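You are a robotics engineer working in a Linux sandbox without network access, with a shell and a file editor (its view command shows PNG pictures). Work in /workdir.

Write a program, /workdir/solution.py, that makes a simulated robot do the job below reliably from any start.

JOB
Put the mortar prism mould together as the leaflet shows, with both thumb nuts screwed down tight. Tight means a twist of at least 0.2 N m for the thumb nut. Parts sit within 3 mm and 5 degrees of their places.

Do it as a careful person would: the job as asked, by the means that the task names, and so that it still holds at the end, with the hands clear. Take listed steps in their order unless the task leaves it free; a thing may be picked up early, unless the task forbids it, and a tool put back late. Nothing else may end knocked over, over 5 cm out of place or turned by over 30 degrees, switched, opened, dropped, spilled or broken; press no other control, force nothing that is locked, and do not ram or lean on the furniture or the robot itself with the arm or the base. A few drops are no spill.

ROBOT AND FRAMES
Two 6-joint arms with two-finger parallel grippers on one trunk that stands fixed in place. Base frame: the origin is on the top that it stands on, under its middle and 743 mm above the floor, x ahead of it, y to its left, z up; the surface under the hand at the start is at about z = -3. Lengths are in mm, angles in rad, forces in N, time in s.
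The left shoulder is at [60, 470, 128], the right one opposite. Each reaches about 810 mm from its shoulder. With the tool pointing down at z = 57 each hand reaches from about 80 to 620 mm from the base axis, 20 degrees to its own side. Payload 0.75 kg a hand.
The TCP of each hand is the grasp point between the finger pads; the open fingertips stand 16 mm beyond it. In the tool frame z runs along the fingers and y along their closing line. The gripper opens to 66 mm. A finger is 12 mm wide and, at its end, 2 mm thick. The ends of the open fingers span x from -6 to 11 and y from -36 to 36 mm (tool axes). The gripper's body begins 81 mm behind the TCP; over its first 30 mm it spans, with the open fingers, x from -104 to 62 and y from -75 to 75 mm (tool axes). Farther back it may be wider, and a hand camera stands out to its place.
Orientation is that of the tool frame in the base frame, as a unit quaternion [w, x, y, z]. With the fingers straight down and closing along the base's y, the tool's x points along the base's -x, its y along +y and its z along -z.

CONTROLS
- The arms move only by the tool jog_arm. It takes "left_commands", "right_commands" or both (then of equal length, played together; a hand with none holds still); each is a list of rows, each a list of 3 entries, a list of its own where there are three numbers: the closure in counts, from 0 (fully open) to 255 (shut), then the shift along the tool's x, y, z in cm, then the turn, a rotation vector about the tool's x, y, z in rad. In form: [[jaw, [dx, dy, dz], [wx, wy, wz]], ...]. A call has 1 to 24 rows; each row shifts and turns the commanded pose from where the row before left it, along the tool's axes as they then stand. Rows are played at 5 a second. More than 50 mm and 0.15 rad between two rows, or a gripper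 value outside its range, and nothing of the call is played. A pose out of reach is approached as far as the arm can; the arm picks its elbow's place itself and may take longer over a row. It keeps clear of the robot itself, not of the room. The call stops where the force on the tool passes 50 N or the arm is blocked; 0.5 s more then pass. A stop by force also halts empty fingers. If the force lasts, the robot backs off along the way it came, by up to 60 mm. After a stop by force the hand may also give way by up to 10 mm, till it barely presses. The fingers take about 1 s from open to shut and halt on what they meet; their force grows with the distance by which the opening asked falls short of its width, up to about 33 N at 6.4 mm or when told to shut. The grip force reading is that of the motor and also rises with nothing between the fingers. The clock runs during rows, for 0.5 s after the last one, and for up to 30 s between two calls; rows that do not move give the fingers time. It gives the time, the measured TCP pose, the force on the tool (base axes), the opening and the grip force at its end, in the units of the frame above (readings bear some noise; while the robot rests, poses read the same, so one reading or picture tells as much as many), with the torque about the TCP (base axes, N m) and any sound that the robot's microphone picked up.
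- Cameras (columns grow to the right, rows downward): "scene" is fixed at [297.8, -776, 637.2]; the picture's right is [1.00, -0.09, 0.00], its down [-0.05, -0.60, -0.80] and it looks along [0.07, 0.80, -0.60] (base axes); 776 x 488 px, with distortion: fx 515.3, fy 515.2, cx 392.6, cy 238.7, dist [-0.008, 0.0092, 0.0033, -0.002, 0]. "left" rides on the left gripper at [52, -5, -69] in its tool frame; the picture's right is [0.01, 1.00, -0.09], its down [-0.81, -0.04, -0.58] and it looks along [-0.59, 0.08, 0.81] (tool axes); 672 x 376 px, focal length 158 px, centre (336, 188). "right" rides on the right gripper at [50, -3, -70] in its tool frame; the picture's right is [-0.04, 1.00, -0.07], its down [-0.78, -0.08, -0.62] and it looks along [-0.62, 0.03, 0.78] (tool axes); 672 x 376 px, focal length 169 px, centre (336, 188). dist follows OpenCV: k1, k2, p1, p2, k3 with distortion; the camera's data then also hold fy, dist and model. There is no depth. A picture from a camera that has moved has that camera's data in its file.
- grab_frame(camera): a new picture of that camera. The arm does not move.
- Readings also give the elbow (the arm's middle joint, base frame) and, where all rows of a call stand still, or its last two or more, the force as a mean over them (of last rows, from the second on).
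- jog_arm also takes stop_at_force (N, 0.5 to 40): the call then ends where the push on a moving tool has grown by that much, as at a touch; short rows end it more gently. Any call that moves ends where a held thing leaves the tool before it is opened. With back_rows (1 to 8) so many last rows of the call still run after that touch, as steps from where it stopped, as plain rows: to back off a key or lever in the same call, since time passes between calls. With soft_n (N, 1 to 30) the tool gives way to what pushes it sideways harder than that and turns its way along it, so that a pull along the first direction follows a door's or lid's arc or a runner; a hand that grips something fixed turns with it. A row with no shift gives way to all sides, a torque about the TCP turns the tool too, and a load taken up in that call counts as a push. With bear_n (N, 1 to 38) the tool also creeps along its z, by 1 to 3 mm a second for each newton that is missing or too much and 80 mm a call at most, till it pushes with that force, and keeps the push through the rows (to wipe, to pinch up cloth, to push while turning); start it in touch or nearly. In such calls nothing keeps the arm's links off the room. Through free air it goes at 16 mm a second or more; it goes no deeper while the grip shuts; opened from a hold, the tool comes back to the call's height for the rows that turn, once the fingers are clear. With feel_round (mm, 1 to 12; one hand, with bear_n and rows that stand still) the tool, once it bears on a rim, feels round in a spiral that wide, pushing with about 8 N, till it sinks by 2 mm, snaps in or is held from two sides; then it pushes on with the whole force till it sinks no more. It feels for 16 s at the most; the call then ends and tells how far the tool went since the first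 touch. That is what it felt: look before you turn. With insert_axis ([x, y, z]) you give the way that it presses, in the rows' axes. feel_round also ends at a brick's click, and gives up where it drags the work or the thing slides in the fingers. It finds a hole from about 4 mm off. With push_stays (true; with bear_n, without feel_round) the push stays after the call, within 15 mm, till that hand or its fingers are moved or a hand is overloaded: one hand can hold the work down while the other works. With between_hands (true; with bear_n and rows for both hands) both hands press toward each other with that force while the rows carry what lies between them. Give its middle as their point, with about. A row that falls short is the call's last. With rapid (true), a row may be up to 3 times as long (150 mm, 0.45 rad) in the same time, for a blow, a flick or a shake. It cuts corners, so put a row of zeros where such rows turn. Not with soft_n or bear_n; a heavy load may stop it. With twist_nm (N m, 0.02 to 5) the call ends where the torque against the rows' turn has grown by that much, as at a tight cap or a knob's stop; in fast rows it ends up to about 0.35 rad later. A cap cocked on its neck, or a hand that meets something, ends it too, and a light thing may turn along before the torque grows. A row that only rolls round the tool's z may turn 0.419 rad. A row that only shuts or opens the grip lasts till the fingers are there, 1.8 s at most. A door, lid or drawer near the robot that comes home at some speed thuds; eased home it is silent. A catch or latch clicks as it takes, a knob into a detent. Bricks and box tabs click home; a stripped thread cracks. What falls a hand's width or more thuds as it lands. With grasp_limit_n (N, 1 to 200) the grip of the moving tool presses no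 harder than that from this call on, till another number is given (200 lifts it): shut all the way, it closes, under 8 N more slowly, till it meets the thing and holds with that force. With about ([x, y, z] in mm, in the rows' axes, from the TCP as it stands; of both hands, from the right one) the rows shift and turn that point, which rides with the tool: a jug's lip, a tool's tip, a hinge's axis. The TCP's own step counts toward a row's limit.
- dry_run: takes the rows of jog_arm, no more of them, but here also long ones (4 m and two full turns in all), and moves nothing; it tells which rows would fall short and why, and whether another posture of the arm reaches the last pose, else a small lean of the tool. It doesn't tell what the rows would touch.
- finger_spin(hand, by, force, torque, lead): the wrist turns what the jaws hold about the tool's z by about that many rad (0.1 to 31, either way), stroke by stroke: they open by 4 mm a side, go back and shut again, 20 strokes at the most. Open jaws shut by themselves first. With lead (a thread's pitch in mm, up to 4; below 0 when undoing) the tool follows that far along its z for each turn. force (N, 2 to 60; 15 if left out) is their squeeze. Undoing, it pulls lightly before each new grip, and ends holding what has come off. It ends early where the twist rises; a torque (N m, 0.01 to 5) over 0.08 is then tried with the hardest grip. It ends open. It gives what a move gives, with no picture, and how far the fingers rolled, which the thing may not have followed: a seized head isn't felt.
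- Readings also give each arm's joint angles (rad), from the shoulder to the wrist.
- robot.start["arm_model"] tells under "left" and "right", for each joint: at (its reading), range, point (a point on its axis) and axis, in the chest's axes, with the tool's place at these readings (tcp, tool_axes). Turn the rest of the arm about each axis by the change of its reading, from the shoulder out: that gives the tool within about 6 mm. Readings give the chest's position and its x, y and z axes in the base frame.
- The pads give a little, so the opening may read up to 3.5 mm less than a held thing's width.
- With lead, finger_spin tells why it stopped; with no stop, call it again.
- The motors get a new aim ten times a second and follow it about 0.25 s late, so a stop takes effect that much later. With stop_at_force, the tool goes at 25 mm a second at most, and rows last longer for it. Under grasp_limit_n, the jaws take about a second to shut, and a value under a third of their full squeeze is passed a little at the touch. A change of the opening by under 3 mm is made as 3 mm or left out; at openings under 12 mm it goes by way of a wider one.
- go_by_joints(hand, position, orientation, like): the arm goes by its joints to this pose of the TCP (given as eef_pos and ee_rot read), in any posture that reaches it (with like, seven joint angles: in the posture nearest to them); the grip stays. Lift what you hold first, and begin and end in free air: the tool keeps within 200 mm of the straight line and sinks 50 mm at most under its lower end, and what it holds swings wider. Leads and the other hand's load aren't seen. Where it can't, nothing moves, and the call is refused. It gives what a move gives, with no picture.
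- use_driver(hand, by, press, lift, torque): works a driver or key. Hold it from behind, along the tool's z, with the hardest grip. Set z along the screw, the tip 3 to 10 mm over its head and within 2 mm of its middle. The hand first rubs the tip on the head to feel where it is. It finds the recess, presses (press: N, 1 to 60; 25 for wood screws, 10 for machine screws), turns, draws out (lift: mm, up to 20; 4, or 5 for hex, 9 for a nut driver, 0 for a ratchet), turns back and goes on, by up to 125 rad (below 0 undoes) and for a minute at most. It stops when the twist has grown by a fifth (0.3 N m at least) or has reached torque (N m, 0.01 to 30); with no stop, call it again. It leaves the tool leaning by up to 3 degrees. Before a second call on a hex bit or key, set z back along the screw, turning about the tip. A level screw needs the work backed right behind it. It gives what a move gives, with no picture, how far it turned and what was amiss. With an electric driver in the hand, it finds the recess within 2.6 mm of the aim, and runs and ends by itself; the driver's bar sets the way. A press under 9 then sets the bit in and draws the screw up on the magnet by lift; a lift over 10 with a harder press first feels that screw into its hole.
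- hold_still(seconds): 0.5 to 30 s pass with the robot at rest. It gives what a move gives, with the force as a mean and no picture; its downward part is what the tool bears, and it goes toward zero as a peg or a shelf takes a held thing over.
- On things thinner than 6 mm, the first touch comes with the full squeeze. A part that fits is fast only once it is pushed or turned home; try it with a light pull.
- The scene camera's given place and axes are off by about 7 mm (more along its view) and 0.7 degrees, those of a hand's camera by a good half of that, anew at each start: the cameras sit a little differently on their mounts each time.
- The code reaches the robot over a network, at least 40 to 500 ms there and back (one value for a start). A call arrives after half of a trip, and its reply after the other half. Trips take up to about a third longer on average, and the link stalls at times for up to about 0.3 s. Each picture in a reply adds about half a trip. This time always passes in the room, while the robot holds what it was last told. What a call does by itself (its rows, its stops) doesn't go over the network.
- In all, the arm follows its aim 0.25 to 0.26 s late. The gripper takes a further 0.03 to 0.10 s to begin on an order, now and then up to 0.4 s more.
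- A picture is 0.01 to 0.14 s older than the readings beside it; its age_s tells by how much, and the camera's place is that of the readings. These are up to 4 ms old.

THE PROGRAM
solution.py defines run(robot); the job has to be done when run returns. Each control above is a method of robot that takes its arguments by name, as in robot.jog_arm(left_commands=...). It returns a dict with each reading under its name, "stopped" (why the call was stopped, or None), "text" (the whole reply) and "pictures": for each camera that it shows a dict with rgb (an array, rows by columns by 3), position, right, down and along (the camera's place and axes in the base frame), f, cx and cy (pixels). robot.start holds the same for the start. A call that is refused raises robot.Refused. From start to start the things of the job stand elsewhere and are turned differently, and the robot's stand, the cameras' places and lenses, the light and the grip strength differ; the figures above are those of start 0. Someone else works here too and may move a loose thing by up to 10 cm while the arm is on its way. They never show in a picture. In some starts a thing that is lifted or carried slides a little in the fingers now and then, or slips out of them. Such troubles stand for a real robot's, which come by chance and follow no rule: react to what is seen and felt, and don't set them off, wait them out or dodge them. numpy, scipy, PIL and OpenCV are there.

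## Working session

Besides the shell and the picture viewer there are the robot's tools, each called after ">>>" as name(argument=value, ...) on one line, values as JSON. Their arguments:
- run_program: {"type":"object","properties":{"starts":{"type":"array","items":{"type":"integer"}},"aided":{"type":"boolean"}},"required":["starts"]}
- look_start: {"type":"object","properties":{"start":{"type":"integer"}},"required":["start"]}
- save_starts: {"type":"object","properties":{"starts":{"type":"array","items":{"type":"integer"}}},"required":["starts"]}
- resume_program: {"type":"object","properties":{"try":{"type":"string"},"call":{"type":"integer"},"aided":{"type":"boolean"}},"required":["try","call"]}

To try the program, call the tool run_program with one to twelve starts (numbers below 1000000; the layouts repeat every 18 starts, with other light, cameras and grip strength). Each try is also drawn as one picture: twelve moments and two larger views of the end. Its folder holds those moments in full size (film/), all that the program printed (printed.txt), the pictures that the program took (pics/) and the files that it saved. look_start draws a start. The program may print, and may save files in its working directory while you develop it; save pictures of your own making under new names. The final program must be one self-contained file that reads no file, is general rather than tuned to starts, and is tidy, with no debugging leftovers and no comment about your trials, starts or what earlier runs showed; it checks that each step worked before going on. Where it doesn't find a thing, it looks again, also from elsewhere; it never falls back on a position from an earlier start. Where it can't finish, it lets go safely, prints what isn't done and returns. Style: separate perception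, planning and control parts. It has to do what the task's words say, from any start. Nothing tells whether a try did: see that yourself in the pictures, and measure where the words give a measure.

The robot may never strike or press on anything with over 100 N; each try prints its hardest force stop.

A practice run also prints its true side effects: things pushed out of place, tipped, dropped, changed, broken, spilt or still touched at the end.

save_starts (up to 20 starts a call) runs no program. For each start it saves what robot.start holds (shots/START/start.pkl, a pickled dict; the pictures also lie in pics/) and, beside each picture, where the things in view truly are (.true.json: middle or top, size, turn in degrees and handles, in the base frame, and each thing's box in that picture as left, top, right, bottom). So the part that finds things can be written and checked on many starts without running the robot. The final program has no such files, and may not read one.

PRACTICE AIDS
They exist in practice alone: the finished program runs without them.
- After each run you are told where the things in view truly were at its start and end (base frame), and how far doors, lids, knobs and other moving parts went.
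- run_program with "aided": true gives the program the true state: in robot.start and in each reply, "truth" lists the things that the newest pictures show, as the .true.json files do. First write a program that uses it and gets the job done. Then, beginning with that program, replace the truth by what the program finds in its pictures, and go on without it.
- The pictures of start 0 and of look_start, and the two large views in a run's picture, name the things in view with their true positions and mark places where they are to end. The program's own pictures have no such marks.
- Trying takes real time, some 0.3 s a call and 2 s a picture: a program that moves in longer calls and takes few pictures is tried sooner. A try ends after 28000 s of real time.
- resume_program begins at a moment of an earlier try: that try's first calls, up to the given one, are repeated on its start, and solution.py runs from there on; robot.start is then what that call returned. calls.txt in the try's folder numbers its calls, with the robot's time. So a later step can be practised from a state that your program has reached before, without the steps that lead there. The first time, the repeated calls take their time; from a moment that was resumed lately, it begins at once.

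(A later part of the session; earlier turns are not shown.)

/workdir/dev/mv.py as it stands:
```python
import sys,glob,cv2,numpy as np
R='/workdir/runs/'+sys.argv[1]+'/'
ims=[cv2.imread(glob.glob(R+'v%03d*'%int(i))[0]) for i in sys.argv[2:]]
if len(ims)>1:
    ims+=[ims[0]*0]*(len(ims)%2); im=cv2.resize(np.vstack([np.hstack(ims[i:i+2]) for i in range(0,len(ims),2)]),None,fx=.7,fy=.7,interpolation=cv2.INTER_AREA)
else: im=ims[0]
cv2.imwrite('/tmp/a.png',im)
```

```bash
cd /workdir/dev; cat src/10_shapes.py
```

```text
class Shape:
    """A body made of boxes and upright cylinders, with sample points on its sharp edges."""

    def __init__(self, middle=(0, 0, 0), brass=False):
        self.middle = np.array(middle, float)
        self.brass = brass                   # known by its colour's outline, not by all its edges
        self.boxes = []                      # (low corner, high corner)
        self.cylinders = []                  # (x, y, radius, bottom, top)
        self.flanks = []                     # (radius, heights) on the outline of a round body
        self.ridges = []                     # (start, end) of the long edges by which it is found
        self.samples = np.zeros((0, 7))      # point, direction of the edge, trust

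    def line(self, start, end, count, trust=1.0):
        start, end = np.array(start, float), np.array(end, float)
        share = np.arange(1, count + 1)[:, None] / (count + 1)
        rest = np.tile(np.r_[unit(end - start), trust], (count, 1))
        self.samples = np.vstack([self.samples, np.c_[start + share * (end - start), rest]])

    def rectangle(self, x, y, z, counts, trust=1.0):
        for side in (-1, 1):
            self.line((-x, side * y, z), (x, side * y, z), counts[0], trust)
            self.line((side * x, -y, z), (side * x, y, z), counts[1], trust)

    def circle(self, x, y, z, radius, count, trust=1.0):
        angle = (np.arange(count) + 0.5) * 2 * math.pi / count
        cos, sin, one = np.cos(angle), np.sin(angle), np.ones(count)
        ring = np.c_[x + radius * cos, y + radius * sin, z * one, -sin, cos, 0 * one, trust * one]
        self.samples = np.vstack([self.samples, ring])

    def edges(self, eye):
        """The edge samples, with those of the outline that round bodies show to this eye."""
        rows = [self.samples]
        for radius, heights in self.flanks:
            spread = math.acos(min(1.0, radius / max(norm(eye[:2]), 1e-6)))
            for angle in (heading(eye) - spread, heading(eye) + spread):
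                x, y = radius * math.cos(angle), radius * math.sin(angle)
                rows.append([(x, y, z, 0, 0, 1, 1) for z in heights])
        return np.vstack(rows)

    @cached_property
    def skin(self):
        """Some points on the main faces, each with the face's normal."""
        rows = []
        for (low, high), normal in itertools.product(self.boxes[:2], np.vstack([np.eye(3), -np.eye(3)])):
            middle, half = np.add(low, high) / 2, np.subtract(high, low) / 2
            shares = [[n] if n else [0] if h < 8 else [-0.75, 0.75] if h < 40 else [-0.9, -0.3, 0.3, 0.9]
                      for n, h in zip(normal, half)]
            rows += [np.r_[middle + half * share, normal] for share in itertools.product(*shares)]
        for (x, y, radius, bottom, top), (u, v) in itertools.product(self.cylinders, ((1, 0), (0, 1), (-1, 0), (0, -1))):
            rows.append((x + radius * u, y + radius * v, (bottom + top) / 2, u, v, 0))
        return np.array(rows)

    def hides(self, points, eye, margin):
        """Which points the body, grown by the margin, hides from the eye."""
        ray = eye - points
        ray[np.abs(ray) < 1e-9] = 1e-9
        hidden = np.zeros(len(points), bool)
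        for low, high in self.boxes:
            a, b = (np.subtract(low, margin) - points) / ray, (np.add(high, margin) - points) / ray
            hidden |= np.minimum(a, b).max(1).clip(0) < np.maximum(a, b).min(1).clip(None, 1)
        for x, y, radius, bottom, top in self.cylinders:
            offset = points[:, :2] - (x, y)
            square = (ray[:, :2] ** 2).sum(1)
            middle = -(offset * ray[:, :2]).sum(1) / square
            half = np.sqrt((middle ** 2 - ((offset ** 2).sum(1) - (radius + margin) ** 2) / square).clip(0))
            a, b = (bottom - margin - points[:, 2]) / ray[:, 2], (top + margin - points[:, 2]) / ray[:, 2]
            hidden |= (np.maximum(middle - half, np.minimum(a, b)).clip(0)
                       < np.minimum(middle + half, np.maximum(a, b)).clip(None, 1))
        return hidden

    def distance(self, points):
        """Distance of each point from the body, below zero inside it."""
        excesses = [np.maximum(low - points, points - high) for low, high in self.boxes]
        for x, y, radius, bottom, top in self.cylinders:
            excesses.append(np.c_[np.hypot(points[:, 0] - x, points[:, 1] - y) - radius,
                                  np.maximum(bottom - points[:, 2], points[:, 2] - top)])
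        return np.min([np.linalg.norm(e.clip(0), axis=1) + e.max(1).clip(None, 0) for e in excesses], 0)


# The kit's proportions, for walls 40 high. Its true scale is measured.
WALL_HEIGHT = 40.0
BASE_X, BASE_Y, BASE_THICKNESS = 140.0, 95.0, 14.0
STUD_X, STUD_TOP, PIN_Y = 111.9, 18.3, 24.1
WALL_INNER, GROOVE_FLOOR, WALL_OUTER, WALL_Y = -31.05, -27.65, -20.1, 86.0
FOOT_END, FOOT_Y, FOOT_TOP = 13.8, 33.0, 5.0
GROOVES = (-75.3, -25.1, 25.1, 75.3)
DIVIDER_X, DIVIDER_Y, RACK_TOP = 82.5, 4.8, 9.0
NUT_TOP, HEAD_BOTTOM, FLANGE_TOP = 51.5, 37.5, 4.0
HEAD_RADIUS, SHAFT_RADIUS, FLANGE_RADIUS = 13.5, 6.9, 10.2
LEAFLET_X, LEAFLET_LENGTH, LEAFLET_SLOPE = 210.0, 322.0, 53.5 * DEG


def base_shape():
    """Origin: the middle of the top face; x runs from stud to stud."""
    shape = Shape()
    shape.boxes.append(((-BASE_X, -BASE_Y, -BASE_THICKNESS), (BASE_X, BASE_Y, 0)))
    shape.ridges = [((-BASE_X, BASE_Y, 0), (BASE_X, BASE_Y, 0)), ((BASE_X, -BASE_Y, 0), (BASE_X, BASE_Y, 0))]
    shape.rectangle(BASE_X, BASE_Y, 0, (60, 40))
    shape.rectangle(BASE_X, BASE_Y, -BASE_THICKNESS, (30, 20), 0.1)
    for x in (-STUD_X, STUD_X):
        shape.cylinders.append((x, 0, 3, 0, STUD_TOP))
        shape.circle(x, 0, STUD_TOP, 3, 12)
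        for y in (-PIN_Y, PIN_Y):
            shape.circle(x, y, 8, 1.5, 6)
    return shape


def plate_shape():
    """Origin: the lower end of the stud hole; x points from the wall to the foot."""
    shape = Shape((WALL_OUTER, 0, WALL_HEIGHT / 2))
    shape.boxes += [((GROOVE_FLOOR, -WALL_Y, 0), (WALL_OUTER, WALL_Y, WALL_HEIGHT)),
                    ((GROOVE_FLOOR, -FOOT_Y, 0), (FOOT_END, FOOT_Y, FOOT_TOP))]
    shape.ridges = [((x, -WALL_Y, z), (x, WALL_Y, z)) for x in (WALL_OUTER, WALL_INNER) for z in (WALL_HEIGHT, 0)]
    marks = [-WALL_Y] + [y + side * 6.7 for y in GROOVES for side in (-1, 1)] + [WALL_Y]
    for start, end in zip(marks[::2], marks[1::2]):
        shape.boxes.append(((WALL_INNER, start, 0), (WALL_OUTER, end, WALL_HEIGHT)))
        shape.line((WALL_INNER, start, WALL_HEIGHT), (WALL_INNER, end, WALL_HEIGHT), int(end - start) // 3)
        shape.line((WALL_INNER, start, 0), (WALL_INNER, end, 0), int(end - start) // 8, 0.1)
    for y in GROOVES:
        shape.line((GROOVE_FLOOR, y - 6.7, WALL_HEIGHT), (GROOVE_FLOOR, y + 6.7, WALL_HEIGHT), 3)
        for side in (-1, 1):
            shape.line((WALL_INNER, y + side * 6.7, WALL_HEIGHT), (GROOVE_FLOOR, y + side * 6.7, WALL_HEIGHT), 2)
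            shape.line((WALL_INNER, y + side * 5.4, 0), (WALL_INNER, y + side * 5.4, 35), 4, 0.5)
    for side in (-1, 1):
        shape.line((WALL_INNER, side * WALL_Y, WALL_HEIGHT), (WALL_OUTER, side * WALL_Y, WALL_HEIGHT), 4)
        for x in (WALL_INNER, WALL_OUTER):
            shape.line((x, side * WALL_Y, 0), (x, side * WALL_Y, WALL_HEIGHT), 6, 0.5)
        shape.line((WALL_OUTER, side * FOOT_Y, 0), (WALL_OUTER, side * WALL_Y, 0), 6, 0.1)
        shape.line((WALL_OUTER, side * FOOT_Y, FOOT_TOP), (FOOT_END, side * FOOT_Y, FOOT_TOP), 10)
        shape.circle(0, side * PIN_Y, FOOT_TOP, 3.4, 12)
    shape.circle(0, 0, FOOT_TOP, 4.5, 14)
    shape.line((WALL_OUTER, -WALL_Y, WALL_HEIGHT), (WALL_OUTER, WALL_Y, WALL_HEIGHT), 44)
    shape.line((WALL_OUTER, -FOOT_Y, FOOT_TOP), (WALL_OUTER, FOOT_Y, FOOT_TOP), 10, 0.5)
    shape.line((FOOT_END, -FOOT_Y, FOOT_TOP), (FOOT_END, FOOT_Y, FOOT_TOP), 18)
    return shape


def divider_shape():
    """Origin: the middle of the lower edge; x runs along it."""
    shape = Shape((0, 0, WALL_HEIGHT / 2))
    shape.boxes.append(((-DIVIDER_X, -DIVIDER_Y, 0), (DIVIDER_X, DIVIDER_Y, WALL_HEIGHT)))
    shape.ridges = [((-DIVIDER_X, DIVIDER_Y, WALL_HEIGHT), (DIVIDER_X, DIVIDER_Y, WALL_HEIGHT))]
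    shape.rectangle(DIVIDER_X, DIVIDER_Y, WALL_HEIGHT, (40, 7))
    shape.rectangle(DIVIDER_X, DIVIDER_Y, 0, (10, 2), 0.1)
    for x, y in itertools.product((-DIVIDER_X, DIVIDER_X), (-DIVIDER_Y, DIVIDER_Y)):
        shape.line((x, y, 0), (x, y, WALL_HEIGHT), 8, 0.5)
    return shape


def nut_shape():
    """Origin: the mouth of the bore; z points to the knurled head."""
    shape = Shape((0, 0, NUT_TOP / 2), brass=True)
    for radius, bottom, top, count in ((FLANGE_RADIUS, 0, FLANGE_TOP, 2),
                                       (SHAFT_RADIUS, FLANGE_TOP, HEAD_BOTTOM, 14),
                                       (HEAD_RADIUS, HEAD_BOTTOM, NUT_TOP, 6)):
        shape.cylinders.append((0, 0, radius, bottom, top))
        shape.flanks.append((radius, np.linspace(bottom, top, count + 2)[1:-1]))
        if radius > SHAFT_RADIUS:
            shape.circle(0, 0, bottom, radius, int(2.4 * radius))
            shape.circle(0, 0, top, radius, int(2.4 * radius))
    return shape


def leaflet_shape():
    """Origin: the middle of the lower edge; y runs up the sheet. The box includes its stand."""
    shape = Shape((0, LEAFLET_LENGTH / 2, 0))
    shape.boxes.append(((-LEAFLET_X, 0, -150), (LEAFLET_X, LEAFLET_LENGTH, 0)))
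    shape.ridges = [((-LEAFLET_X, 0, 0), (LEAFLET_X, 0, 0))]
    shape.rectangle(LEAFLET_X, LEAFLET_LENGTH / 2, 0, (50, 40))
    shape.samples[:, :3] += shape.middle
    return shape


def block_shape(low, high):
    shape = Shape(np.add(low, high) / 2)
    shape.boxes.append((low, high))
    return shape


def post_shape(radius, height):
    shape = Shape((0, 0, height / 2))
    shape.cylinders.append((0, 0, radius, 0, height))
    return shape


def finger_corners(opening, side):
    """A finger's outline as its camera sees it: knee, tip (three corners) and heel, in the tool frame."""
    corners = np.array([(19.67, 23.34, -35), (9.7, 1.67, 14.5), (9.7, 0, 14.5), (0.1, -0.1, 14.25), (-24.06, 6.63, -52)])
    return (corners + (0, opening / 2, 0)) * (1, side, 1)


def fingers_shape(opening):
    shape = Shape()
    for side in (-1, 1):
        knee, outer, front, back, heel = finger_corners(opening, side)
        shape.line(knee, outer, 25)
        shape.line(front, back, 6)
        shape.line(back, heel, 25)
    return shape


# A finger from its tip up: z, its back and front, its thickness. Balls (x, y, z, radius) round rail, camera and housing.
FINGER = ((14, -3, 10, 2), (7, -5, 11, 5), (0, -6, 13, 8), (-10, -9, 15, 12), (-22, -13, 17, 18), (-35, -18, 20, 23),
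          (-50, -24, 32, 23), (-65, -26, 45, 23))
HOUSING = (*((x, y, -96, 24) for x in (-12, 18) for y in range(-60, 61, 24)), (56, -12, -77, 22), (56, 12, -77, 22),
           (-90, 0, -108, 28), (-82, 0, -135, 38), (-50, 0, -125, 34), (0, 0, -135, 45), (0, 0, -170, 45))


def hand_balls(opening):
    """Balls (x, y, z, radius) in the tool frame that cover a hand."""
    fingers = [(x, side * (opening / 2 + y), z, 1.5 - z / 15) for z, back, front, thick in FINGER
               for x in np.linspace(back, front, 2 + (front - back) // 15) for side in (-1, 1) for y in (0, thick)]
    return np.vstack([fingers, HOUSING])


def hand_shape(opening):
    """A hand, with some room to spare before and behind its fingers."""
    shape = Shape()
    for (end, *_), (z, back, front, thick) in zip(FINGER, FINGER[1:]):
        shape.boxes.append(((back - 8, -opening / 2 - thick, z), (front + 8, opening / 2 + thick, end)))
    shape.cylinders = [(x, y, radius, z - 0.7 * radius, z + 0.7 * radius) for x, y, z, radius in HOUSING]
    return shape


BASE, PLATE, DIVIDER, NUT, LEAFLET, RACK = "base", "end plate", "divider", "thumb nut", "leaflet", "rack"
SHAPES = {BASE: base_shape(), PLATE: plate_shape(), DIVIDER: divider_shape(), NUT: nut_shape(),
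          LEAFLET: leaflet_shape(), RACK: block_shape((-80, -92, 0), (180, 92, RACK_TOP - 1))}
KIT = {PLATE: 2, NUT: 2, DIVIDER: 4}     # in the leaflet's order
GRIP_WIDTH = {PLATE: WALL_OUTER - WALL_INNER, DIVIDER: 2 * DIVIDER_Y, NUT: 2 * HEAD_RADIUS}
EDGE_WIDTH = {PLATE: FOOT_TOP, DIVIDER: WALL_HEIGHT}
# A part on its side: the height of its middle, its lean and its turn about its own axis in degrees.
LYING = {PLATE: (WALL_OUTER - WALL_INNER, 90, 180), DIVIDER: (DIVIDER_Y, 90, 90), NUT: (12.3, 85.5, 0)}
# The mast between the arms with its foot, and the arms' feet.
ROBOT_BODIES = [(shift(0, 10), post_shape(58, 70)), (shift(45, 10) @ turn(y=-0.34), post_shape(30, 600)),
                *((shift(60, y), shape) for y in (-470, 470)
                  for shape in (block_shape((-200, -102, 0), (102, 102, 20)), post_shape(68, 110)))]
WEIGHT = {PLATE: 6.3, DIVIDER: 5.0, NUT: 1.0}
```

```bash
cd /workdir/dev; python3 mv.py 026_start41 94 95 97 100
```

```text
(no output)
```

View /tmp/a.png

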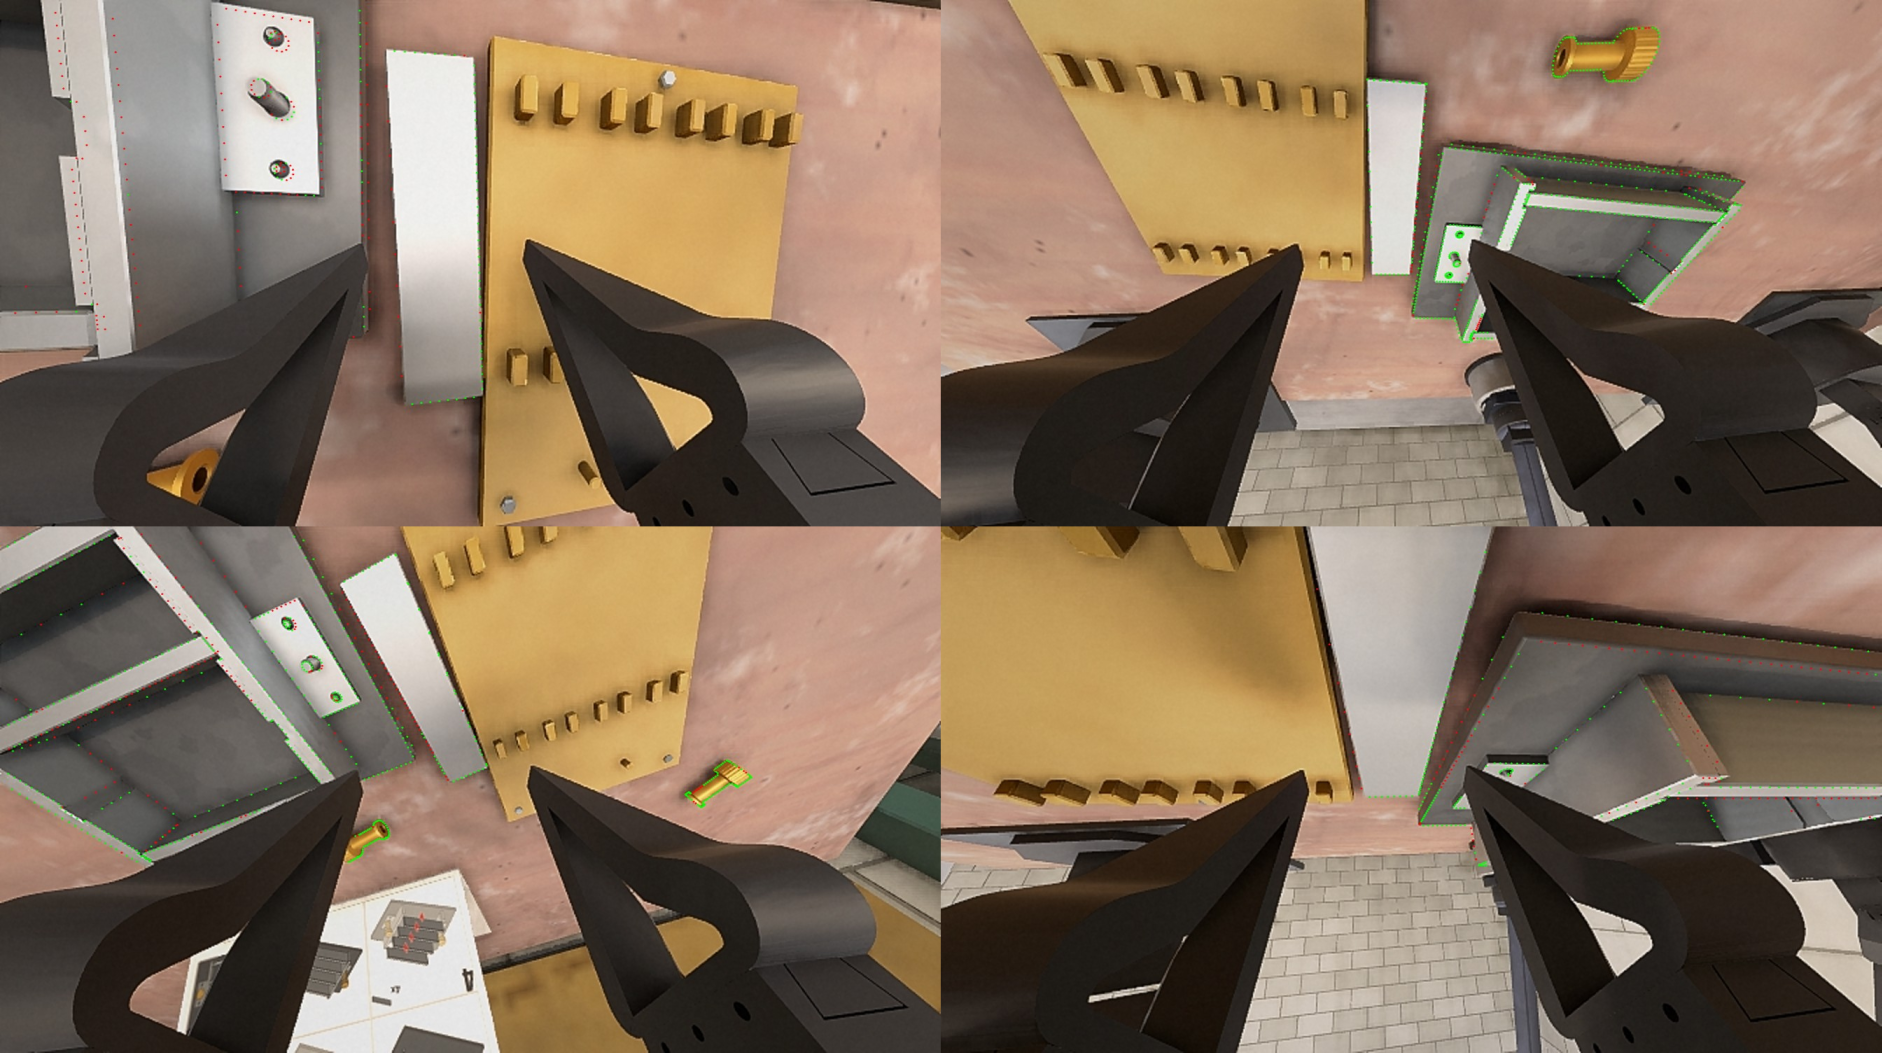

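```bash
cd /workdir/dev; awk '1;/^ROUTE/{exit}' ../runs/026_start45/out.txt | grep -v swung | grep -v review | grep -v around | cut -c1-170 | head -70
```

```text
SAVED 0 t=0 real 0
   leaflet [0.73, 0.71, 0.69, 0.79, 0.78, 0.79, 0.65, 0.72, 0.65]
   search False ['end plate', 'divider'] 54 [('e', 0.91, [257.0, -315.0, 12.0]), ('e', 0.9, [257.0, -315.0, 12.0]), ('e', 0.9, [257.0, -315.0, 12.0])]
     new end plate [ 257.41 -314.93   12.41] lean 0 novelty 1.00 0.86
     new divider [217.27 276.9   22.51] lean 0 novelty 1.00 0.72
     new divider [221.43 177.46  22.94] lean 0 novelty 1.00 0.68
     new divider [225.53 128.24  22.08] lean 0 novelty 0.97 0.70
     new divider [224.99 227.95  23.19] lean 0 novelty 1.00 0.59
     new end plate [ 262.22 -386.34   14.67] lean 1 novelty 1.00 0.52
   search True ['thumb nut'] 33 [('t', 0.82, [396.0, 88.0, 5.0]), ('t', 0.81, [396.0, 88.0, 4.0]), ('t', 0.8, [397.0, 88.0, 4.0])]
     new thumb nut [396.42  87.54   4.58] lean 82 novelty 1.00 0.74
   search True ['thumb nut'] 30 [('t', 0.39, [154.0, 108.0, -1.0]), ('t', 0.25, [156.0, 108.0, 8.0]), ('t', 0.25, [188.0, 145.0, 40.0])]
   search True ['thumb nut'] 30 [('t', 0.4, [154.0, 108.0, -1.0]), ('t', 0.28, [127.0, 125.0, -2.0]), ('t', 0.28, [147.0, 117.0, -1.0])]
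   search True ['thumb nut'] 30 [('t', 0.4, [151.0, 108.0, -7.0]), ('t', 0.28, [147.0, 102.0, -7.0]), ('t', 0.28, [149.0, 116.0, 1.0])]
   search True ['thumb nut'] 30 [('t', 0.28, [147.0, 102.0, -7.0]), ('t', 0.28, [127.0, 126.0, -3.0]), ('t', 0.26, [148.0, 118.0, -3.0])]
TROUBLE 99 a part isn't to be found
   truth differs 999 mould base [314.0, -98.0, 11.0] 85.0 0
   truth differs 999 end plate [261.0, -304.0, 16.0] 97.0 0
   truth differs 999 end plate [268.0, -402.0, 16.0] -86.0 0
   truth differs 999 mould divider [224.0, 273.0, 25.0] 2.0 0
   truth differs 999 mould divider [232.0, 225.0, 25.0] 2.0 0
   truth differs 999 mould divider [228.0, 174.0, 25.0] 2.0 0
   truth differs 999 mould divider [230.0, 125.0, 25.0] 2.0 0
   truth differs 999 thumb nut [401.0, 84.0, 8.0] 8.0 86
   truth differs 999 thumb nut [179.0, 305.0, 12.0] 66.0 97
SAVED 100 t=286 real 278
   leaflet [0.67, 0.76, 0.75, 0.71, 0.7, 0.7, 0.6, 0.57, 0.59]
   search False ['end plate', 'divider'] 49 [('e', 0.88, [257.0, -313.0, 17.0]), ('e', 0.88, [257.0, -313.0, 17.0]), ('e', 0.88, [257.0, -313.0, 17.0])]
     new end plate [ 256.93 -313.41   17.19] lean 0 novelty 1.00 0.82
     new end plate [ 261.66 -385.78   18.83] lean 0 novelty 0.99 0.79
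     new divider [221.61 229.07  22.45] lean 0 novelty 1.00 0.72
     new divider [214.97 278.12  21.74] lean 0 novelty 1.00 0.59
     new divider [222.49 128.53  27.48] lean 0 novelty 1.00 0.67
     new divider [219.41 176.8   26.48] lean 0 novelty 1.00 0.53
   search True ['thumb nut'] 33 [('t', 0.81, [396.0, 87.0, 6.0]), ('t', 0.81, [396.0, 87.0, 6.0]), ('t', 0.8, [396.0, 87.0, 6.0])]
     new thumb nut [396.02  87.     6.04] lean 82 novelty 1.00 0.74
   search True ['thumb nut'] 30 [('t', 0.26, [136.0, 110.0, 15.0]), ('t', 0.26, [178.0, 108.0, 10.0]), ('t', 0.26, [148.0, 116.0, 2.0])]
   search True ['thumb nut'] 30 [('t', 0.36, [168.0, 314.0, 16.0]), ('t', 0.34, [169.0, 314.0, 17.0]), ('t', 0.33, [152.0, 108.0, -3.0])]
   search True ['thumb nut'] 30 [('t', 0.5, [163.0, 312.0, 24.0]), ('t', 0.3, [133.0, 110.0, 13.0]), ('t', 0.29, [151.0, 107.0, -6.0])]
   search True ['thumb nut'] 30 [('t', 0.25, [148.0, 116.0, 2.0]), ('t', 0.22, [371.0, 70.0, 16.0]), ('t', 0.22, [417.0, 44.0, 26.0])]
TROUBLE 200 a part isn't to be found
   truth differs 999 mould base [314.0, -98.0, 11.0] 85.0 0
   truth differs 999 end plate [261.0, -304.0, 16.0] 97.0 0
   truth differs 999 end plate [268.0, -402.0, 16.0] -86.0 0
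   truth differs 999 mould divider [224.0, 273.0, 25.0] 2.0 0
   truth differs 999 mould divider [232.0, 225.0, 25.0] 2.0 0
   truth differs 999 mould divider [228.0, 174.0, 25.0] 2.0 0
   truth differs 999 mould divider [230.0, 125.0, 25.0] 2.0 0
   truth differs 999 thumb nut [401.0, 84.0, 8.0] 8.0 86
   truth differs 999 thumb nut [179.0, 305.0, 12.0] 66.0 97
SAVED 201 t=579 real 524
   leaflet [0.74, 0.71, 0.71, 0.69, 0.68, 0.68, 0.61, 0.61, 0.61]
   search False ['end plate', 'divider'] 59 [('e', 0.87, [257.0, -314.0, 14.0]), ('e', 0.78, [262.0, -387.0, 15.0]), ('d', 0.84, [223.0, 128.0, 23.0])]
     new end plate [ 257.13 -313.56   13.71] lean 0 novelty 1.00 0.83
     new end plate [ 261.88 -386.61   15.28] lean 1 novelty 1.00 0.63
     new divider [222.91 128.48  23.48] lean 0 novelty 1.00 0.84
     new divider [217.53 277.15  23.19] lean 0 novelty 1.00 0.76
     new divider [221.02 178.    23.45] lean 0 novelty 1.00 0.82
     new divider [225.26 228.25  23.12] lean 0 novelty 0.97 0.77
   search True ['thumb nut'] 33 [('t', 0.82, [397.0, 87.0, 5.0]), ('t', 0.82, [397.0, 87.0, 5.0]), ('t', 0.81, [397.0, 87.0, 5.0])]
     new thumb nut [397.04  87.11   5.01] lean 84 novelty 1.00 0.75
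     new thumb nut [172.86 307.49   8.55] lean 95 novelty 0.97 0.67
SAVED 246 t=688 real 621
ROUTE end plate 246 [ 262.27 -387.01   11.79] [('right', (0, 10), array([ 298., -215.,    5.]))]
```

```bash
cd /workdir/dev; cat src/35_search.py src/40_scene.py
```

```text
def straight_lines(views, end_heights, lengths, region):
    """The pictures' straight edges, but for those of known parts, as lines in the room, best first.

    Each gets that pair of heights for its ends which the other pictures bear out best.
    """
    lines = []
    for view in views:
        ends = view.at_height(view.strange_segments()[:, None], np.array(end_heights))
        middle = ends[:, len(end_heights) // 2]
        length = np.linalg.norm(middle[:, 0] - middle[:, 1], axis=1)
        ends = ends[(lengths[0] < length) & (length < lengths[1]) & region(middle.mean(1))]
        support = np.zeros(ends.shape[:2])
        for other in views:
            first, last = np.moveaxis(other.pixels(ends), 2, 0)
            support += other.support(np.linspace(first, last, 10)[1:-1], normals_of(last - first)).mean(0)
        lines += [(marks.max() * norm(np.subtract(*pairs[marks.argmax()])), pairs[marks.argmax()])
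                  for marks, pairs in zip(support, ends)]
    return [line for _, line in sorted(lines, key=lambda entry: -entry[0])]


def poses_on_lines(shape, size, lines, rolls):
    """The poses that lay one of a shape's ridges on one of the lines, end on end, rolled about it."""
    on_lines = [along(*line[::way]) for line in lines for way in (1, -1)]
    on_ridges = [turn(x=way * roll) @ inverse(along(*size * np.array(ridge[::way])))
                 for ridge in shape.ridges for way in (1, -1) for roll in rolls]
    return (np.reshape(on_lines, (-1, 1, 4, 4)) @ np.array(on_ridges)).reshape(-1, 4, 4)


def rough_marks(views, shape, size, poses):
    """For many poses at once, how well the pictures bear out a steel shape's edges."""
    samples = shape.samples[shape.samples[:, 6] > 0.3][::3]
    points, ahead = (size * (samples[:, :3] + step * samples[:, 3:6]) @ poses[:, :3, :3].transpose(0, 2, 1)
                     + poses[:, None, :3, 3] for step in (0, 1))
    marks = np.zeros(len(poses))
    for view in views:
        pixels = view.pixels(points)
        marks += view.support(pixels, normals_of(view.pixels(ahead) - pixels)).clip(0) @ samples[:, 6]
    return marks


def brass_spots(views, height, region, count):
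    """The places at this height that are brassier than nearly all round them, best first."""
    grid = np.insert(np.mgrid[0:720:4.0, -660:660:4.0].transpose(1, 2, 0), 2, height, -1)
    ring = [(round(7 * math.cos(angle)), round(7 * math.sin(angle))) for angle in np.arange(8) * math.pi / 4]
    total, weight = np.zeros(grid.shape[:2]), np.full(grid.shape[:2], 0.5)
    for view in views:
        pixels = view.pixels(grid)
        brass = cv2.blur(view.lookup(view.brass, pixels).clip(np.median(view.brass[view.clear])), (3, 3))
        around = np.sort([np.roll(brass, step, (0, 1)) for step in ring], 0)[-3]
        seen = np.abs(view.lookup(view.steel, pixels)) * (250 / np.linalg.norm(grid - view.tool()[:3, 3], axis=2).clip(200)) ** 3
        total += seen * (brass - around)
        weight += seen
    contrast = total / weight * region(grid)
    peaks = np.argwhere((contrast == cv2.dilate(contrast, np.ones((9, 9), np.uint8))) & (contrast > 0))
    return [grid[tuple(peak)] for peak in sorted(peaks, key=lambda peak: -contrast[tuple(peak)])[:count]]


def nut_marks(views, size, poses):
    """For many poses at once, how well the pictures bear out a nut's brass flanks and ends."""
    heights = np.array([2, 10, 17, 24, 31, 40, 44, 49])[:, None]
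    radii = np.array([FLANGE_RADIUS] + [SHAFT_RADIUS] * 4 + [HEAD_RADIUS] * 3)[:, None]
    axis, mouth, marks = poses[:, None, :3, 2], poses[:, None, :3, 3], np.zeros(len(poses))
    for view in views:
        aside = np.cross(axis, mouth - inverse(view.frames()[0])[:3, 3])
        aside /= np.linalg.norm(aside, axis=2, keepdims=True)
        for offset, outward in ((heights * axis + radii * aside, aside), (heights * axis - radii * aside, -aside),
                                (NUT_TOP * axis, axis), (0 * axis, -axis)):
            pixels = view.pixels(mouth + size * offset)
            normals = view.pixels(mouth + size * offset + outward) - pixels
            marks += view.support(pixels, normals / (np.linalg.norm(normals, axis=2, keepdims=True) + 1e-9), True).sum(1)
    return marks


def end_marks(view, size, poses):
    """How well the picture bears out the end of a held divider's top, for poses that put it ever further out.

    The top is plain up to its end, and there differs from what is beside it and beyond it.
    """
    points = size * np.array([(-np.sign(poses[0][0, 0]) * DIVIDER_X, y, WALL_HEIGHT) for y in (-8, 0, 8)])
    pixels = np.array([view.project(carry(where, points)) for where in view.frames()[1] @ poses])
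    step, colours = 1.2 * unit(pixels[-1, 1] - pixels[0, 1]), np.log(cv2.blur(view.light, (3, 1)) + 0.02)
    inner, outer = (cv2.remap(colours, (pixels + way * step).astype(np.float32), None, cv2.INTER_LINEAR) for way in (-1, 1))
    across = np.linalg.norm(outer - inner, axis=2)[:, 1]
    beside, beyond = (np.linalg.norm(np.diff(row, axis=1), axis=2).min(1) for row in (inner, outer))
    before = np.r_[np.zeros(12), np.maximum.accumulate(across)[:-12]]
    return np.array([2, 1, -0.5, -2]) @ [contrast / (contrast + 0.3) for contrast in (across, beside, beyond, before)]


def ranked(poses, marks_of, middle):
    """The poses by their marks, with no more than a few at one place."""
    poses = poses[np.argsort(-marks_of(poses))]
    cells, counts = map(tuple, np.round((poses @ np.r_[middle, 1])[:, :2] / 25)), defaultdict(itertools.count)
    return poses[[next(counts[cell]) < 5 for cell in cells]]


def best_variants(poses, variants, marks_of):
    """For each pose, the best of these changes to it."""
    changed = poses[:, None] @ np.array(variants)
    return changed[np.arange(len(poses)), marks_of(changed.reshape(-1, 4, 4)).reshape(-1, len(variants)).argmax(1)]


def nuts_about(views, size, spot):
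    """Poses of a nut that has one end at this spot, shaken into line with the pictures."""
    views = [view for view in views if view.lookup(view.clear, view.pixels(spot)) and norm(view.tool()[:3, 3] - spot) < 430]
    marks_of, random, middle = partial(nut_marks, views, size), np.random.default_rng(0), shift(z=size * NUT_TOP / 2)
    ways = [turn(), turn(y=math.pi)] + [turn(z=yaw * DEG) @ turn(y=85 * DEG) for yaw in range(0, 360, 20)]
    poses = best_variants(shift(*spot) @ np.array(ways),
                          [shift(0, y, -z * size) for y in (-5, 0, 5) for z in (2, 10, 34, 40, 46)], marks_of)
    for reach in (3.0, 2.5, 1.5):
        shakes = reach * random.normal(0, [1, 1, 1, 0.04, 0.04, 0], (40, 6))
        poses = best_variants(poses, [turn()] + [middle @ twist(six) @ inverse(middle) for six in shakes], marks_of)
    return poses


FLAT = pose_spread(4, 0.1, 0.05 * DEG, 3 * DEG)        # how well a part on a flat top is known
LOOSE = pose_spread(4, 3, 6 * DEG, 6 * DEG)            # a part that may lean on something
PROPPED = pose_spread(4, 1, 1.5 * DEG, 3 * DEG)        # ... once it has been seen from several sides
UPRIGHT = pose_spread(4, 0.5, 0.2 * DEG, 3 * DEG)
PLAY = {PLATE: pose_spread(0.3, 0.1, 0.1 * DEG, 0.5 * DEG), NUT: pose_spread(0.3, 3, 1 * DEG, 1 * DEG),
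        DIVIDER: np.array([1.5, 0.4, 0.1, 1 * DEG, 0.05 * DEG, 0.3 * DEG]), BASE: FLAT * (0.4, 0.4, 1, 1, 1, 0.3)}
IN_HAND = np.array([3, 0.4, 3, 1 * DEG, 5 * DEG, 1 * DEG])
SIDEWAYS = IN_HAND * (0.003, 1, 0.003, 0.2, 0.002, 1)  # all that the long edges of a held divider tell
SEEN = 0.45                                            # the agreement at which a part counts as seen
SURE = 0.55                                            # ... and as found


def on_bench(points):
    return (60 < points[..., 0]) & (points[..., 0] < 700) & (np.abs(points[..., 1]) < 640)


def near_on_bench(about, radius, points):
    return on_bench(points) & (np.linalg.norm(points[..., :2] - about[:2], axis=-1) < radius)


def mid_bench(points):
    return on_bench(points) & (np.abs(points[..., 1]) < 360)


class Scene:
    """What is known of the bench and the things on it."""

    def __init__(self):
        self.bench, self.scale = Bench(), Unknown(0.06, 1.0)
        self.base, self.parts, self.grey = None, [], {}
        self.fixtures = [Part("robot", Unknown(1, 1), self.bench, local, FLAT, shape) for local, shape in ROBOT_BODIES]

    @property
    def size(self):
        return self.scale.value[0]

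    def obstacles(self):
        return [part for part in self.parts if not part.held] + self.fixtures

    def named(self, name):
        return [part for part in self.parts if part.name == name]

    def loose(self, name):
        return [part for part in self.named(name) if not part.fitted]

    def missing(self):
        return [name for name, count in KIT.items() for _ in range(count - len(self.named(name)))]

    def lying(self, name):
        """A part on its side over the origin, with its top toward x."""
        height, slope, spin = LYING[name]
        return shift(z=height * self.size) @ turn(y=slope * DEG) @ turn(z=spin * DEG) @ shift(*-self.size * SHAPES[name].middle)

    def ground(self, part):
        """What is under a part's middle: the base or the bench."""
        under = np.r_[part.middle()[:2], self.base.middle()[2] - 5]
        return self.base if self.base.distance(under[None])[0] < 0 else self.bench

    def laid_flat(self, part):
        """The pose on its ground in which a part would lie if nothing propped it up."""
        back = inverse(self.ground(part).pose())
        return shift(*carry(back, part.middle())[:2]) @ turn(z=heading((back @ part.pose())[:, 2])) @ self.lying(part.name)

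    def new_part(self, name, where, spread, scale=None):
        return Part(name, scale or self.scale, self.bench, inverse(self.bench.pose()) @ where, spread)

    def hand(self, tool, opening):
        """A hand as a thing to keep clear of."""
        return Part("hand", Unknown(1, 1), self.bench, inverse(self.bench.pose()) @ tool, FLAT, hand_shape(opening))

    def free_seats(self, name):
        taken = [part.seat for part in self.named(name)]
        return [seat for index, seat in enumerate(seats(self.base, name)) if index not in taken]

    def register(self, part):
        """Note a part's seat if it has one, and what that or the top under it says about its pose."""
        where, middle, places = part.pose(), shift(*part.size * part.shape.middle), seats(self.base, part.name)
        if part.name == DIVIDER and where[2, 2] < 0:
            where = where @ middle @ turn(x=math.pi) @ inverse(middle)
        part.seat = next((index for index, seat in enumerate(places) if is_in(part, seat)), None)
        parent = self.ground(part)
        local, spread = inverse(parent.pose()) @ where, UPRIGHT
        x, y, z = (local @ middle)[:3, 3]
        if part.fitted:
            local, spread = local if part.name == NUT else places[part.seat].local, PLAY[part.name]
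        elif lean(local) < 9 * DEG:
            height = z - middle[2, 3]
            local = shift(x, y, z - height * (height < 4)) @ turn(z=heading(local[:, 0])) @ inverse(middle)
        elif part.name == NUT and abs(local[2, 2]) < 0.5 and self.stands_alone(part, parent):
            local = self.laid_flat(part)
        else:
            spread = PROPPED
        part.place(parent, local, spread)

    def stands_alone(self, part, parent):
        """Whether a part has nothing to lean on. The rack, whose extent isn't known well, lies round its dividers."""
        return all(thing.distance(part.outline()).min() > (25 if thing.name == RACK else 6)
                   for thing in self.obstacles() if thing not in (part, parent))

    def is_plausible(self, views, shape, poses):
        """For many poses at once, whether the shape has room there, rests on something and has the right colour."""
        inner, outer = (self.size * (shape.skin[:, :3] - depth * shape.skin[:, 3:]) @ poses[:, :3, :3].transpose(0, 2, 1)
                        + poses[:, None, :3, 3] for depth in (3.0, 0.0))
        height = inner[..., 2].min(1) - self.bench.height.value[0]
        plausible = height > (-9 if shape.brass else -2)
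        if not shape.brass:
            upward = poses[:, 2, :3] @ shape.skin[:, 3:].T > 0.65
            plausible &= sum((view.lookup(view.steel, view.pixels(outer)) * upward).sum(1) for view in views) > 0
        gap = np.min([part.distance(inner[plausible].reshape(-1, 3)) for part in self.parts if not part.held], 0)
        gap = gap.reshape(-1, len(shape.skin)).min(1)
        plausible[plausible] = (gap > -1) & (np.minimum(height[plausible], gap - 12 * (not shape.brass)) < 16)
        return plausible

    def spot_base(self, view):
        """The base as one picture shows it, before the arm's errors are known; or None."""
        shape, top = SHAPES[BASE], self.bench.height.value[0] + BASE_THICKNESS
        lines = [line for z in (-20, 0, 20) for line in straight_lines([view], [(top + z, top + z)], (90, 330), mid_bench)]
        poses = poses_on_lines(shape, self.size, lines, [0])
        face = np.array(list(itertools.product(range(-120, 121, 30), range(-75, 76, 30), [0], [1])))
        pixels = view.pixels((face @ poses.transpose(0, 2, 1))[..., :3])
        grey = view.warmth < np.percentile(view.warmth[view.clear], (5, 70)).mean()
        plain = view.lookup(view.clear & grey & (np.linalg.norm(view.edge_field, axis=2) < 0.2), pixels).mean(1)
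        found = []
        for index in np.argsort(-plain * rough_marks([view], shape, self.size, poses))[:6]:
            base = self.new_part(BASE, poses[index], pose_spread(20, 20, 4 * DEG, 5 * DEG))
            fit([(view, base)], [base.error], (), (12, 9, 6, 4, 3, 2))
            if plain[index] > 0.5 and in_sight(view, base) > 130 and agreement([view], base) > 0.65:
                found.append(base)
        return max(found, key=lambda base: agreement([view], base) * in_sight(view, base), default=None)

    def find_base(self, views):
        """Place the base and bring the views that show it well into line with it; gives each hand's nearest."""
        spotted = {view: base for view in views if (base := self.spot_base(view))}
        if len(spotted) < 2:
            raise Trouble("the base isn't to be seen")
        middle = np.median([base.middle() for base in spotted.values()], 0)
        yaw = heading(min(spotted.values(), key=lambda base: norm(base.middle() - middle)).pose()[:, 0])
        local = shift(*middle[:2], BASE_THICKNESS * self.size) @ turn(z=yaw)
        self.base = Part(BASE, self.scale, self.bench, local, FLAT * (10, 10, 1, 1, 1, 3))
        self.parts, aligned = [self.base] + [part for part in self.parts if part.held], []
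        for (view, base), half in itertools.product(spotted.items(), (0, math.pi)):
            miss = self.base.pose() @ turn(z=half) @ inverse(base.pose())
            if norm(base.middle() - self.base.middle()) < 70 and norm(rotation_vector(miss)) < 14 * DEG:
                drift = twist(view.drift.value) @ inverse(view.tool()) @ miss @ view.tool()
                view.drift.value = np.r_[drift[:3, 3], rotation_vector(drift)]
                aligned.append(view)
        aligned.sort(key=lambda view: norm(view.tool()[:3, 3] - middle))
        return [view for model in {view.model for view in aligned} for view in [v for v in aligned if v.model is model][:4]]

    def calibrate(self, views, finger_sightings):
        """Fit the arms' errors, the kit's scale and all parts to the views together."""
        models = dict.fromkeys(view.model for view in views)
        parts = [part for part in self.parts if not part.held]
        unknowns = ([self.scale, self.bench.height] + [part.error for part in parts] + [view.drift for view in views]
                    + [unknown for model in models for unknown in model.unknowns()])
        sightings = [(view, part) for part in parts for view in near(views, part, 12)]
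        fit(finger_sightings + sightings, unknowns, self.parts, (3, 4, 3, 2, 2, 1.5))

    def recalibrate(self, views, finger_sightings):
        """Calibrate with each view back where its arm's errors put it, in case it has held on to wrong edges."""
        for view in views:
            view.drift.value[:] = 0
        self.calibrate(views, finger_sightings)

    def find_leaflet(self, views):
        """The leaflet stands in the hands' way."""
        level, found = self.bench.height.value[0] + 7, []
        lines = straight_lines(views, [(level, level)], (100, 520), lambda points: on_bench(points) & (points[..., 0] > 380))
        for size in (0.92, 1.0, 1.08):
            poses = poses_on_lines(SHAPES[LEAFLET], size, lines[:40], [LEAFLET_SLOPE])
            for index in np.argsort(-rough_marks(views, SHAPES[LEAFLET], size, poses))[:3]:
                leaflet = self.new_part(LEAFLET, poses[index], pose_spread(20, 1, 0.05 * DEG, 3 * DEG), Unknown(0.06, size))
                fit([(view, leaflet) for view in views], [leaflet.error, leaflet.scale], (), (10, 7, 4, 3))
                found.append((agreement(views, leaflet, within=2.0), leaflet))
        mark, leaflet = max(found, key=lambda entry: entry[0], default=(0, None))
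        say('   leaflet', np.array([m for m, _ in found]).round(2).tolist())  # DEV
        self.fixtures += [leaflet] * int(mark > SEEN)

    def add_rack(self):
        """The dividers stand on a low board that reaches out ahead of them."""
        dividers = [part for part in self.loose(DIVIDER) if part.parent is self.bench and part.local()[2, 3] > 4]
        if len(dividers) > 2 and all(fixture.name != RACK for fixture in self.fixtures):
            x, y, _ = np.median([part.middle() for part in dividers], 0)
            yaw = np.median([math.atan(math.tan(heading(part.pose()[:, 0]))) for part in dividers])
            self.fixtures.append(Part(RACK, self.scale, self.bench, shift(x, y) @ turn(z=yaw), FLAT))

    def learn_colours(self, views):
        """Each camera has its own cast: find the warmth that parts steel from the bench."""
        grid = np.insert(np.mgrid[80:600:12, -500:500:12].reshape(2, -1).T, 2, 0, 1)
        on_base = self.base.distance(grid) < 0
        for model in {view.model for view in views}:
            warmth = np.array([view.lookup(np.where(view.clear, view.warmth, np.nan), view.pixels(grid))
                               for view in views if view.model is model])
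            self.grey[model] = 0.3 * np.nanmedian(warmth[:, on_base]) + 0.7 * np.nanmedian(warmth[:, ~on_base])

    def sort_pixels(self, view):
        """Mark a view's pixels as steel (1) or not (-1) where they show the bench, and where an edge would be new."""
        height, width = view.clear.shape
        points = view.at_height(np.mgrid[2:width:4, 2:height:4].T, self.bench.height.value[0])
        free = on_bench(points) & view.shows(points, [fixture for fixture in self.fixtures if fixture.name != RACK])
        free = cv2.resize(free.astype(np.int8), (width, height), interpolation=cv2.INTER_NEAREST)
        view.steel = np.where(view.warmth < self.grey[view.model], free, -free)
        view.strange = (free > 0) & ~view.explained(self.parts)

    def guesses(self, name, views, region, tumbled):
        """Poses in which the pictures may show a part, best first."""
        level, shape = self.bench.height.value[0], SHAPES[name]
        if name == NUT:
            spots = [spot for z in (14, 26, 44, 58) for spot in brass_spots(views, level + z, region, 5)]
            poses = np.reshape([nuts_about(views, self.size, spot) for spot in spots], (-1, 4, 4))
            return ranked(poses[self.is_plausible(views, shape, poses)], partial(nut_marks, views, self.size), shape.middle)
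        if tumbled:
            heights = list(itertools.product(level + np.arange(0, 101, 4), repeat=2))
            lines = straight_lines(views, heights, (55, 230), region)
            poses = poses_on_lines(shape, self.size, lines[:40], np.arange(0, 360, 15) * DEG)
        else:
            heights = [(level + (WALL_HEIGHT + z) * self.size,) * 2 for z in (0, RACK_TOP, BASE_THICKNESS)]
            poses = poses_on_lines(shape, self.size, straight_lines(views, heights, (55, 200), region)[:250], [0])
            poses = poses[poses[:, 2, 3] < level + 20]
        marks_of = partial(rough_marks, views, shape, self.size)
        poses = ranked(poses[self.is_plausible(views, shape, poses)], marks_of, shape.middle)[:200]
        lengthwise = [shift(*step * unit(np.subtract(*shape.ridges[0]))) for step in range(-30, 31, 2)]
        return ranked(best_variants(poses, lengthwise, marks_of), marks_of, shape.middle)

    def fitted_to(self, views, part):
        fit([(view, part) for view in near(views, part)], [part.error], self.parts, (6, 4, 3, 2, 1.5))
        return part

    def candidates(self, name, views, region, tumbled):
        """Parts fitted to the pictures from the free seats and the best guesses that differ, a few at each place."""
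        tried = []
        for seat in self.free_seats(name):
            yield self.fitted_to(views, Part(name, self.scale, seat.parent, seat.local, PLAY[name]))
        for where in self.guesses(name, views, region, tumbled):
            part = self.new_part(name, where, LOOSE if tumbled else UPRIGHT)
            gaps = [other.distance(carry(part.matrix(), part.shape.skin[:, :3])) for other in tried]
            if sum(gap.min() < 8 for gap in gaps) < 4 + 6 * tumbled and all(gap.max() > 3 for gap in gaps):
                tried.append(self.new_part(name, where, LOOSE))
                yield self.fitted_to(views, part)
                if name != NUT and abs(part.pose()[2, 2]) < 0.5:
                    yield self.fitted_to(views, self.new_part(name, self.ground(part).pose() @ self.laid_flat(part), UPRIGHT))
            if len(tried) > 24 + 3 * len(self.missing()):
                return

    def evidence(self, views, part):
        """How much the pictures speak for a new part; it is there if that is above zero."""
        close = near(views, part)
        if not self.is_plausible(close, part.shape, part.pose()[None])[0]:
            return 0.0
        propped = part.name != NUT and part.error.spread[3] > 2 * DEG
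        return (agreement(close, part, self.parts, 1.1, 25) - SURE - 0.07 * propped) * part.shape.samples[:, 6].sum()

    def search(self, views, names, tumbled, region=on_bench):
        """Look for missing parts of these names: standing upright, or however they may lie."""
        names = [name for name in names if name in self.missing()]
        for view in views * bool(names):
            self.sort_pixels(view)
        found = [part for name in names for part in self.candidates(name, views, region, tumbled)]
        say('   search', tumbled, names, len(found), [(p.name[0], round(float(self.evidence(views, p) / p.shape.samples[:, 6].sum() + SURE), 2), p.middle().round().tolist()) for p in sorted(found, key=lambda p: -(self.evidence(views, p) or -999))[:3]]) if found else 0  # DEV
        for part in sorted(found, key=lambda part: (part.parent is self.bench, -self.evidence(views, part))):
            if part.name in self.missing() and self.evidence(views, part) > 0 and novelty(near(views, part), part, self.parts) > 0.55:
                say('     new', part.name, part.middle(), 'lean %.0f' % (lean(part.pose()) / DEG), 'novelty %.2f' % novelty(near(views, part), part, self.parts), '%.2f' % agreement(near(views, part), part, self.parts))  # DEV
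                self.parts.append(part)
                self.register(part)

    def review(self, views):
        """Fit the parts in sight to these views, and forget those that aren't there."""
        shown = [part for part in self.parts if not part.held
                 and sum(in_sight(view, part, self.parts) for view in near(views, part)) > (70 if part.name == NUT else 130)]
        if self.base in shown:
            self.base.place(self.bench, self.base.local(), FLAT)
            self.refit(near(views, self.base)[::-1], self.base)
        for part in shown:
            part.place(part.parent, part.local(), part.error.spread)
        fit([(view, part) for part in shown for view in near(views, part)],
            [view.drift for view in views] + [part.error for part in shown], self.parts, (5, 4, 3, 2, 2, 1.5))
        for part in shown:
            mark = agreement(near(views, part), part, self.parts, 1.1)
            say('     review', part.name, part.seat, part.middle(), '%.2f' % mark, fmt(part.error.value))  # DEV
            if mark < (SEEN if part.fitted or part is self.base else SURE):
                self.parts.remove(part)
            elif part is not self.base:
                self.register(part)

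    def establish(self, views, finger_sightings):
        """Find the arms' errors and all things anew, from views of the whole bench."""
        self.calibrate(self.find_base(views), finger_sightings)
        self.recalibrate(views, finger_sightings)
        self.learn_colours(views)
        self.find_leaflet(views)
        for _ in range(2):
            self.search(views, (PLATE, DIVIDER), False)
            self.recalibrate(views, finger_sightings)
        self.add_rack()
        self.search(views, (NUT,), True)
        self.review(views)

    def least_seen(self, views, about):
        """The place that most needs another look: one that these views show badly, not far from a point."""
        grid = np.insert(np.mgrid[110:600:15.0, -540:541:15.0].reshape(2, -1).T, 2, self.bench.height.value[0] + 26, 1)
        things = self.obstacles()
        grid = grid[np.min([thing.distance(grid) for thing in things], 0) > 10.5]
        seen = sum(view.shows(grid, things) * (260 / (np.linalg.norm(grid - view.tool()[:3, 3], axis=1) + 90)) ** 3 for view in views)
        return grid[np.argmin(seen + (np.linalg.norm(grid - about, axis=1) / 260) ** 2)]

    @staticmethod
    def follow_end(view, part, pushed):
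        """A held divider shows only one end. That sinks as the divider slides, or tips where it has been pushed.

        Gives how far the end has sunk.
        """
        drops, pads = np.arange(26, -16, -0.25), shift(*PAD_MIDDLE)
        poses = np.array([pads @ turn(y=drop / (0.9 * DIVIDER_X * part.size)) @ inverse(pads) @ part.pose() if pushed
                          else part.pose() @ shift(z=-drop) for drop in drops])
        likely = 0.4 * (np.abs(drops) < 1.3) + 0.05 * drops.clip(None, 0) - 9 * (drops > 18)
        drop = drops[np.argmax(end_marks(view, part.size, poses) + likely)]
        drop *= abs(drop) > 1.3
        part.place(part.parent, poses[drops == drop][0], SIDEWAYS)
        note('end', view, namedtuple('S', 'parts')([part]), drop) if pushed or drop else 0  # DEV
        return drop

    def refit(self, views, part):
        """Fit a part anew, which may lie some way off in the last view; the base with all that is fitted on it.

        Gives the agreement.
        """
        view, group = views[-1], [part] + [other for other in self.parts if other.fitted and other.parent is part]
        unknowns = [member.error for member in group] + ([] if part.held else [view.drift] + [v.wobble for v in views])
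        frame = view.frames()[int(part.held)]
        to_parent = inverse(frame if part.held else frame @ part.parent.pose())[:3, :3]
        depth = carry(frame, part.middle() if part.held else np.r_[view.tool()[:2, 3], part.middle()[2]])[2]
        step = to_parent @ np.r_[best_shift(view, group, self.parts, 16), 0] * depth / view.focal
        guesses = [part.error.value.copy(), part.error.value + np.r_[step * (part.error.spread[:3] > 1), 0, 0, 0]]

        def judge():
            weights = np.array([in_sight(view, member, self.parts) for member in group]) + 1e-9
            return np.average([agreement([view], member, self.parts) for member in group], weights=weights)

        return best_of(unknowns, guesses, partial(fit, list(itertools.product(views, group)), unknowns, self.parts,
                                                  (7, 5, 4, 3, 2, 1.5)), judge)
```

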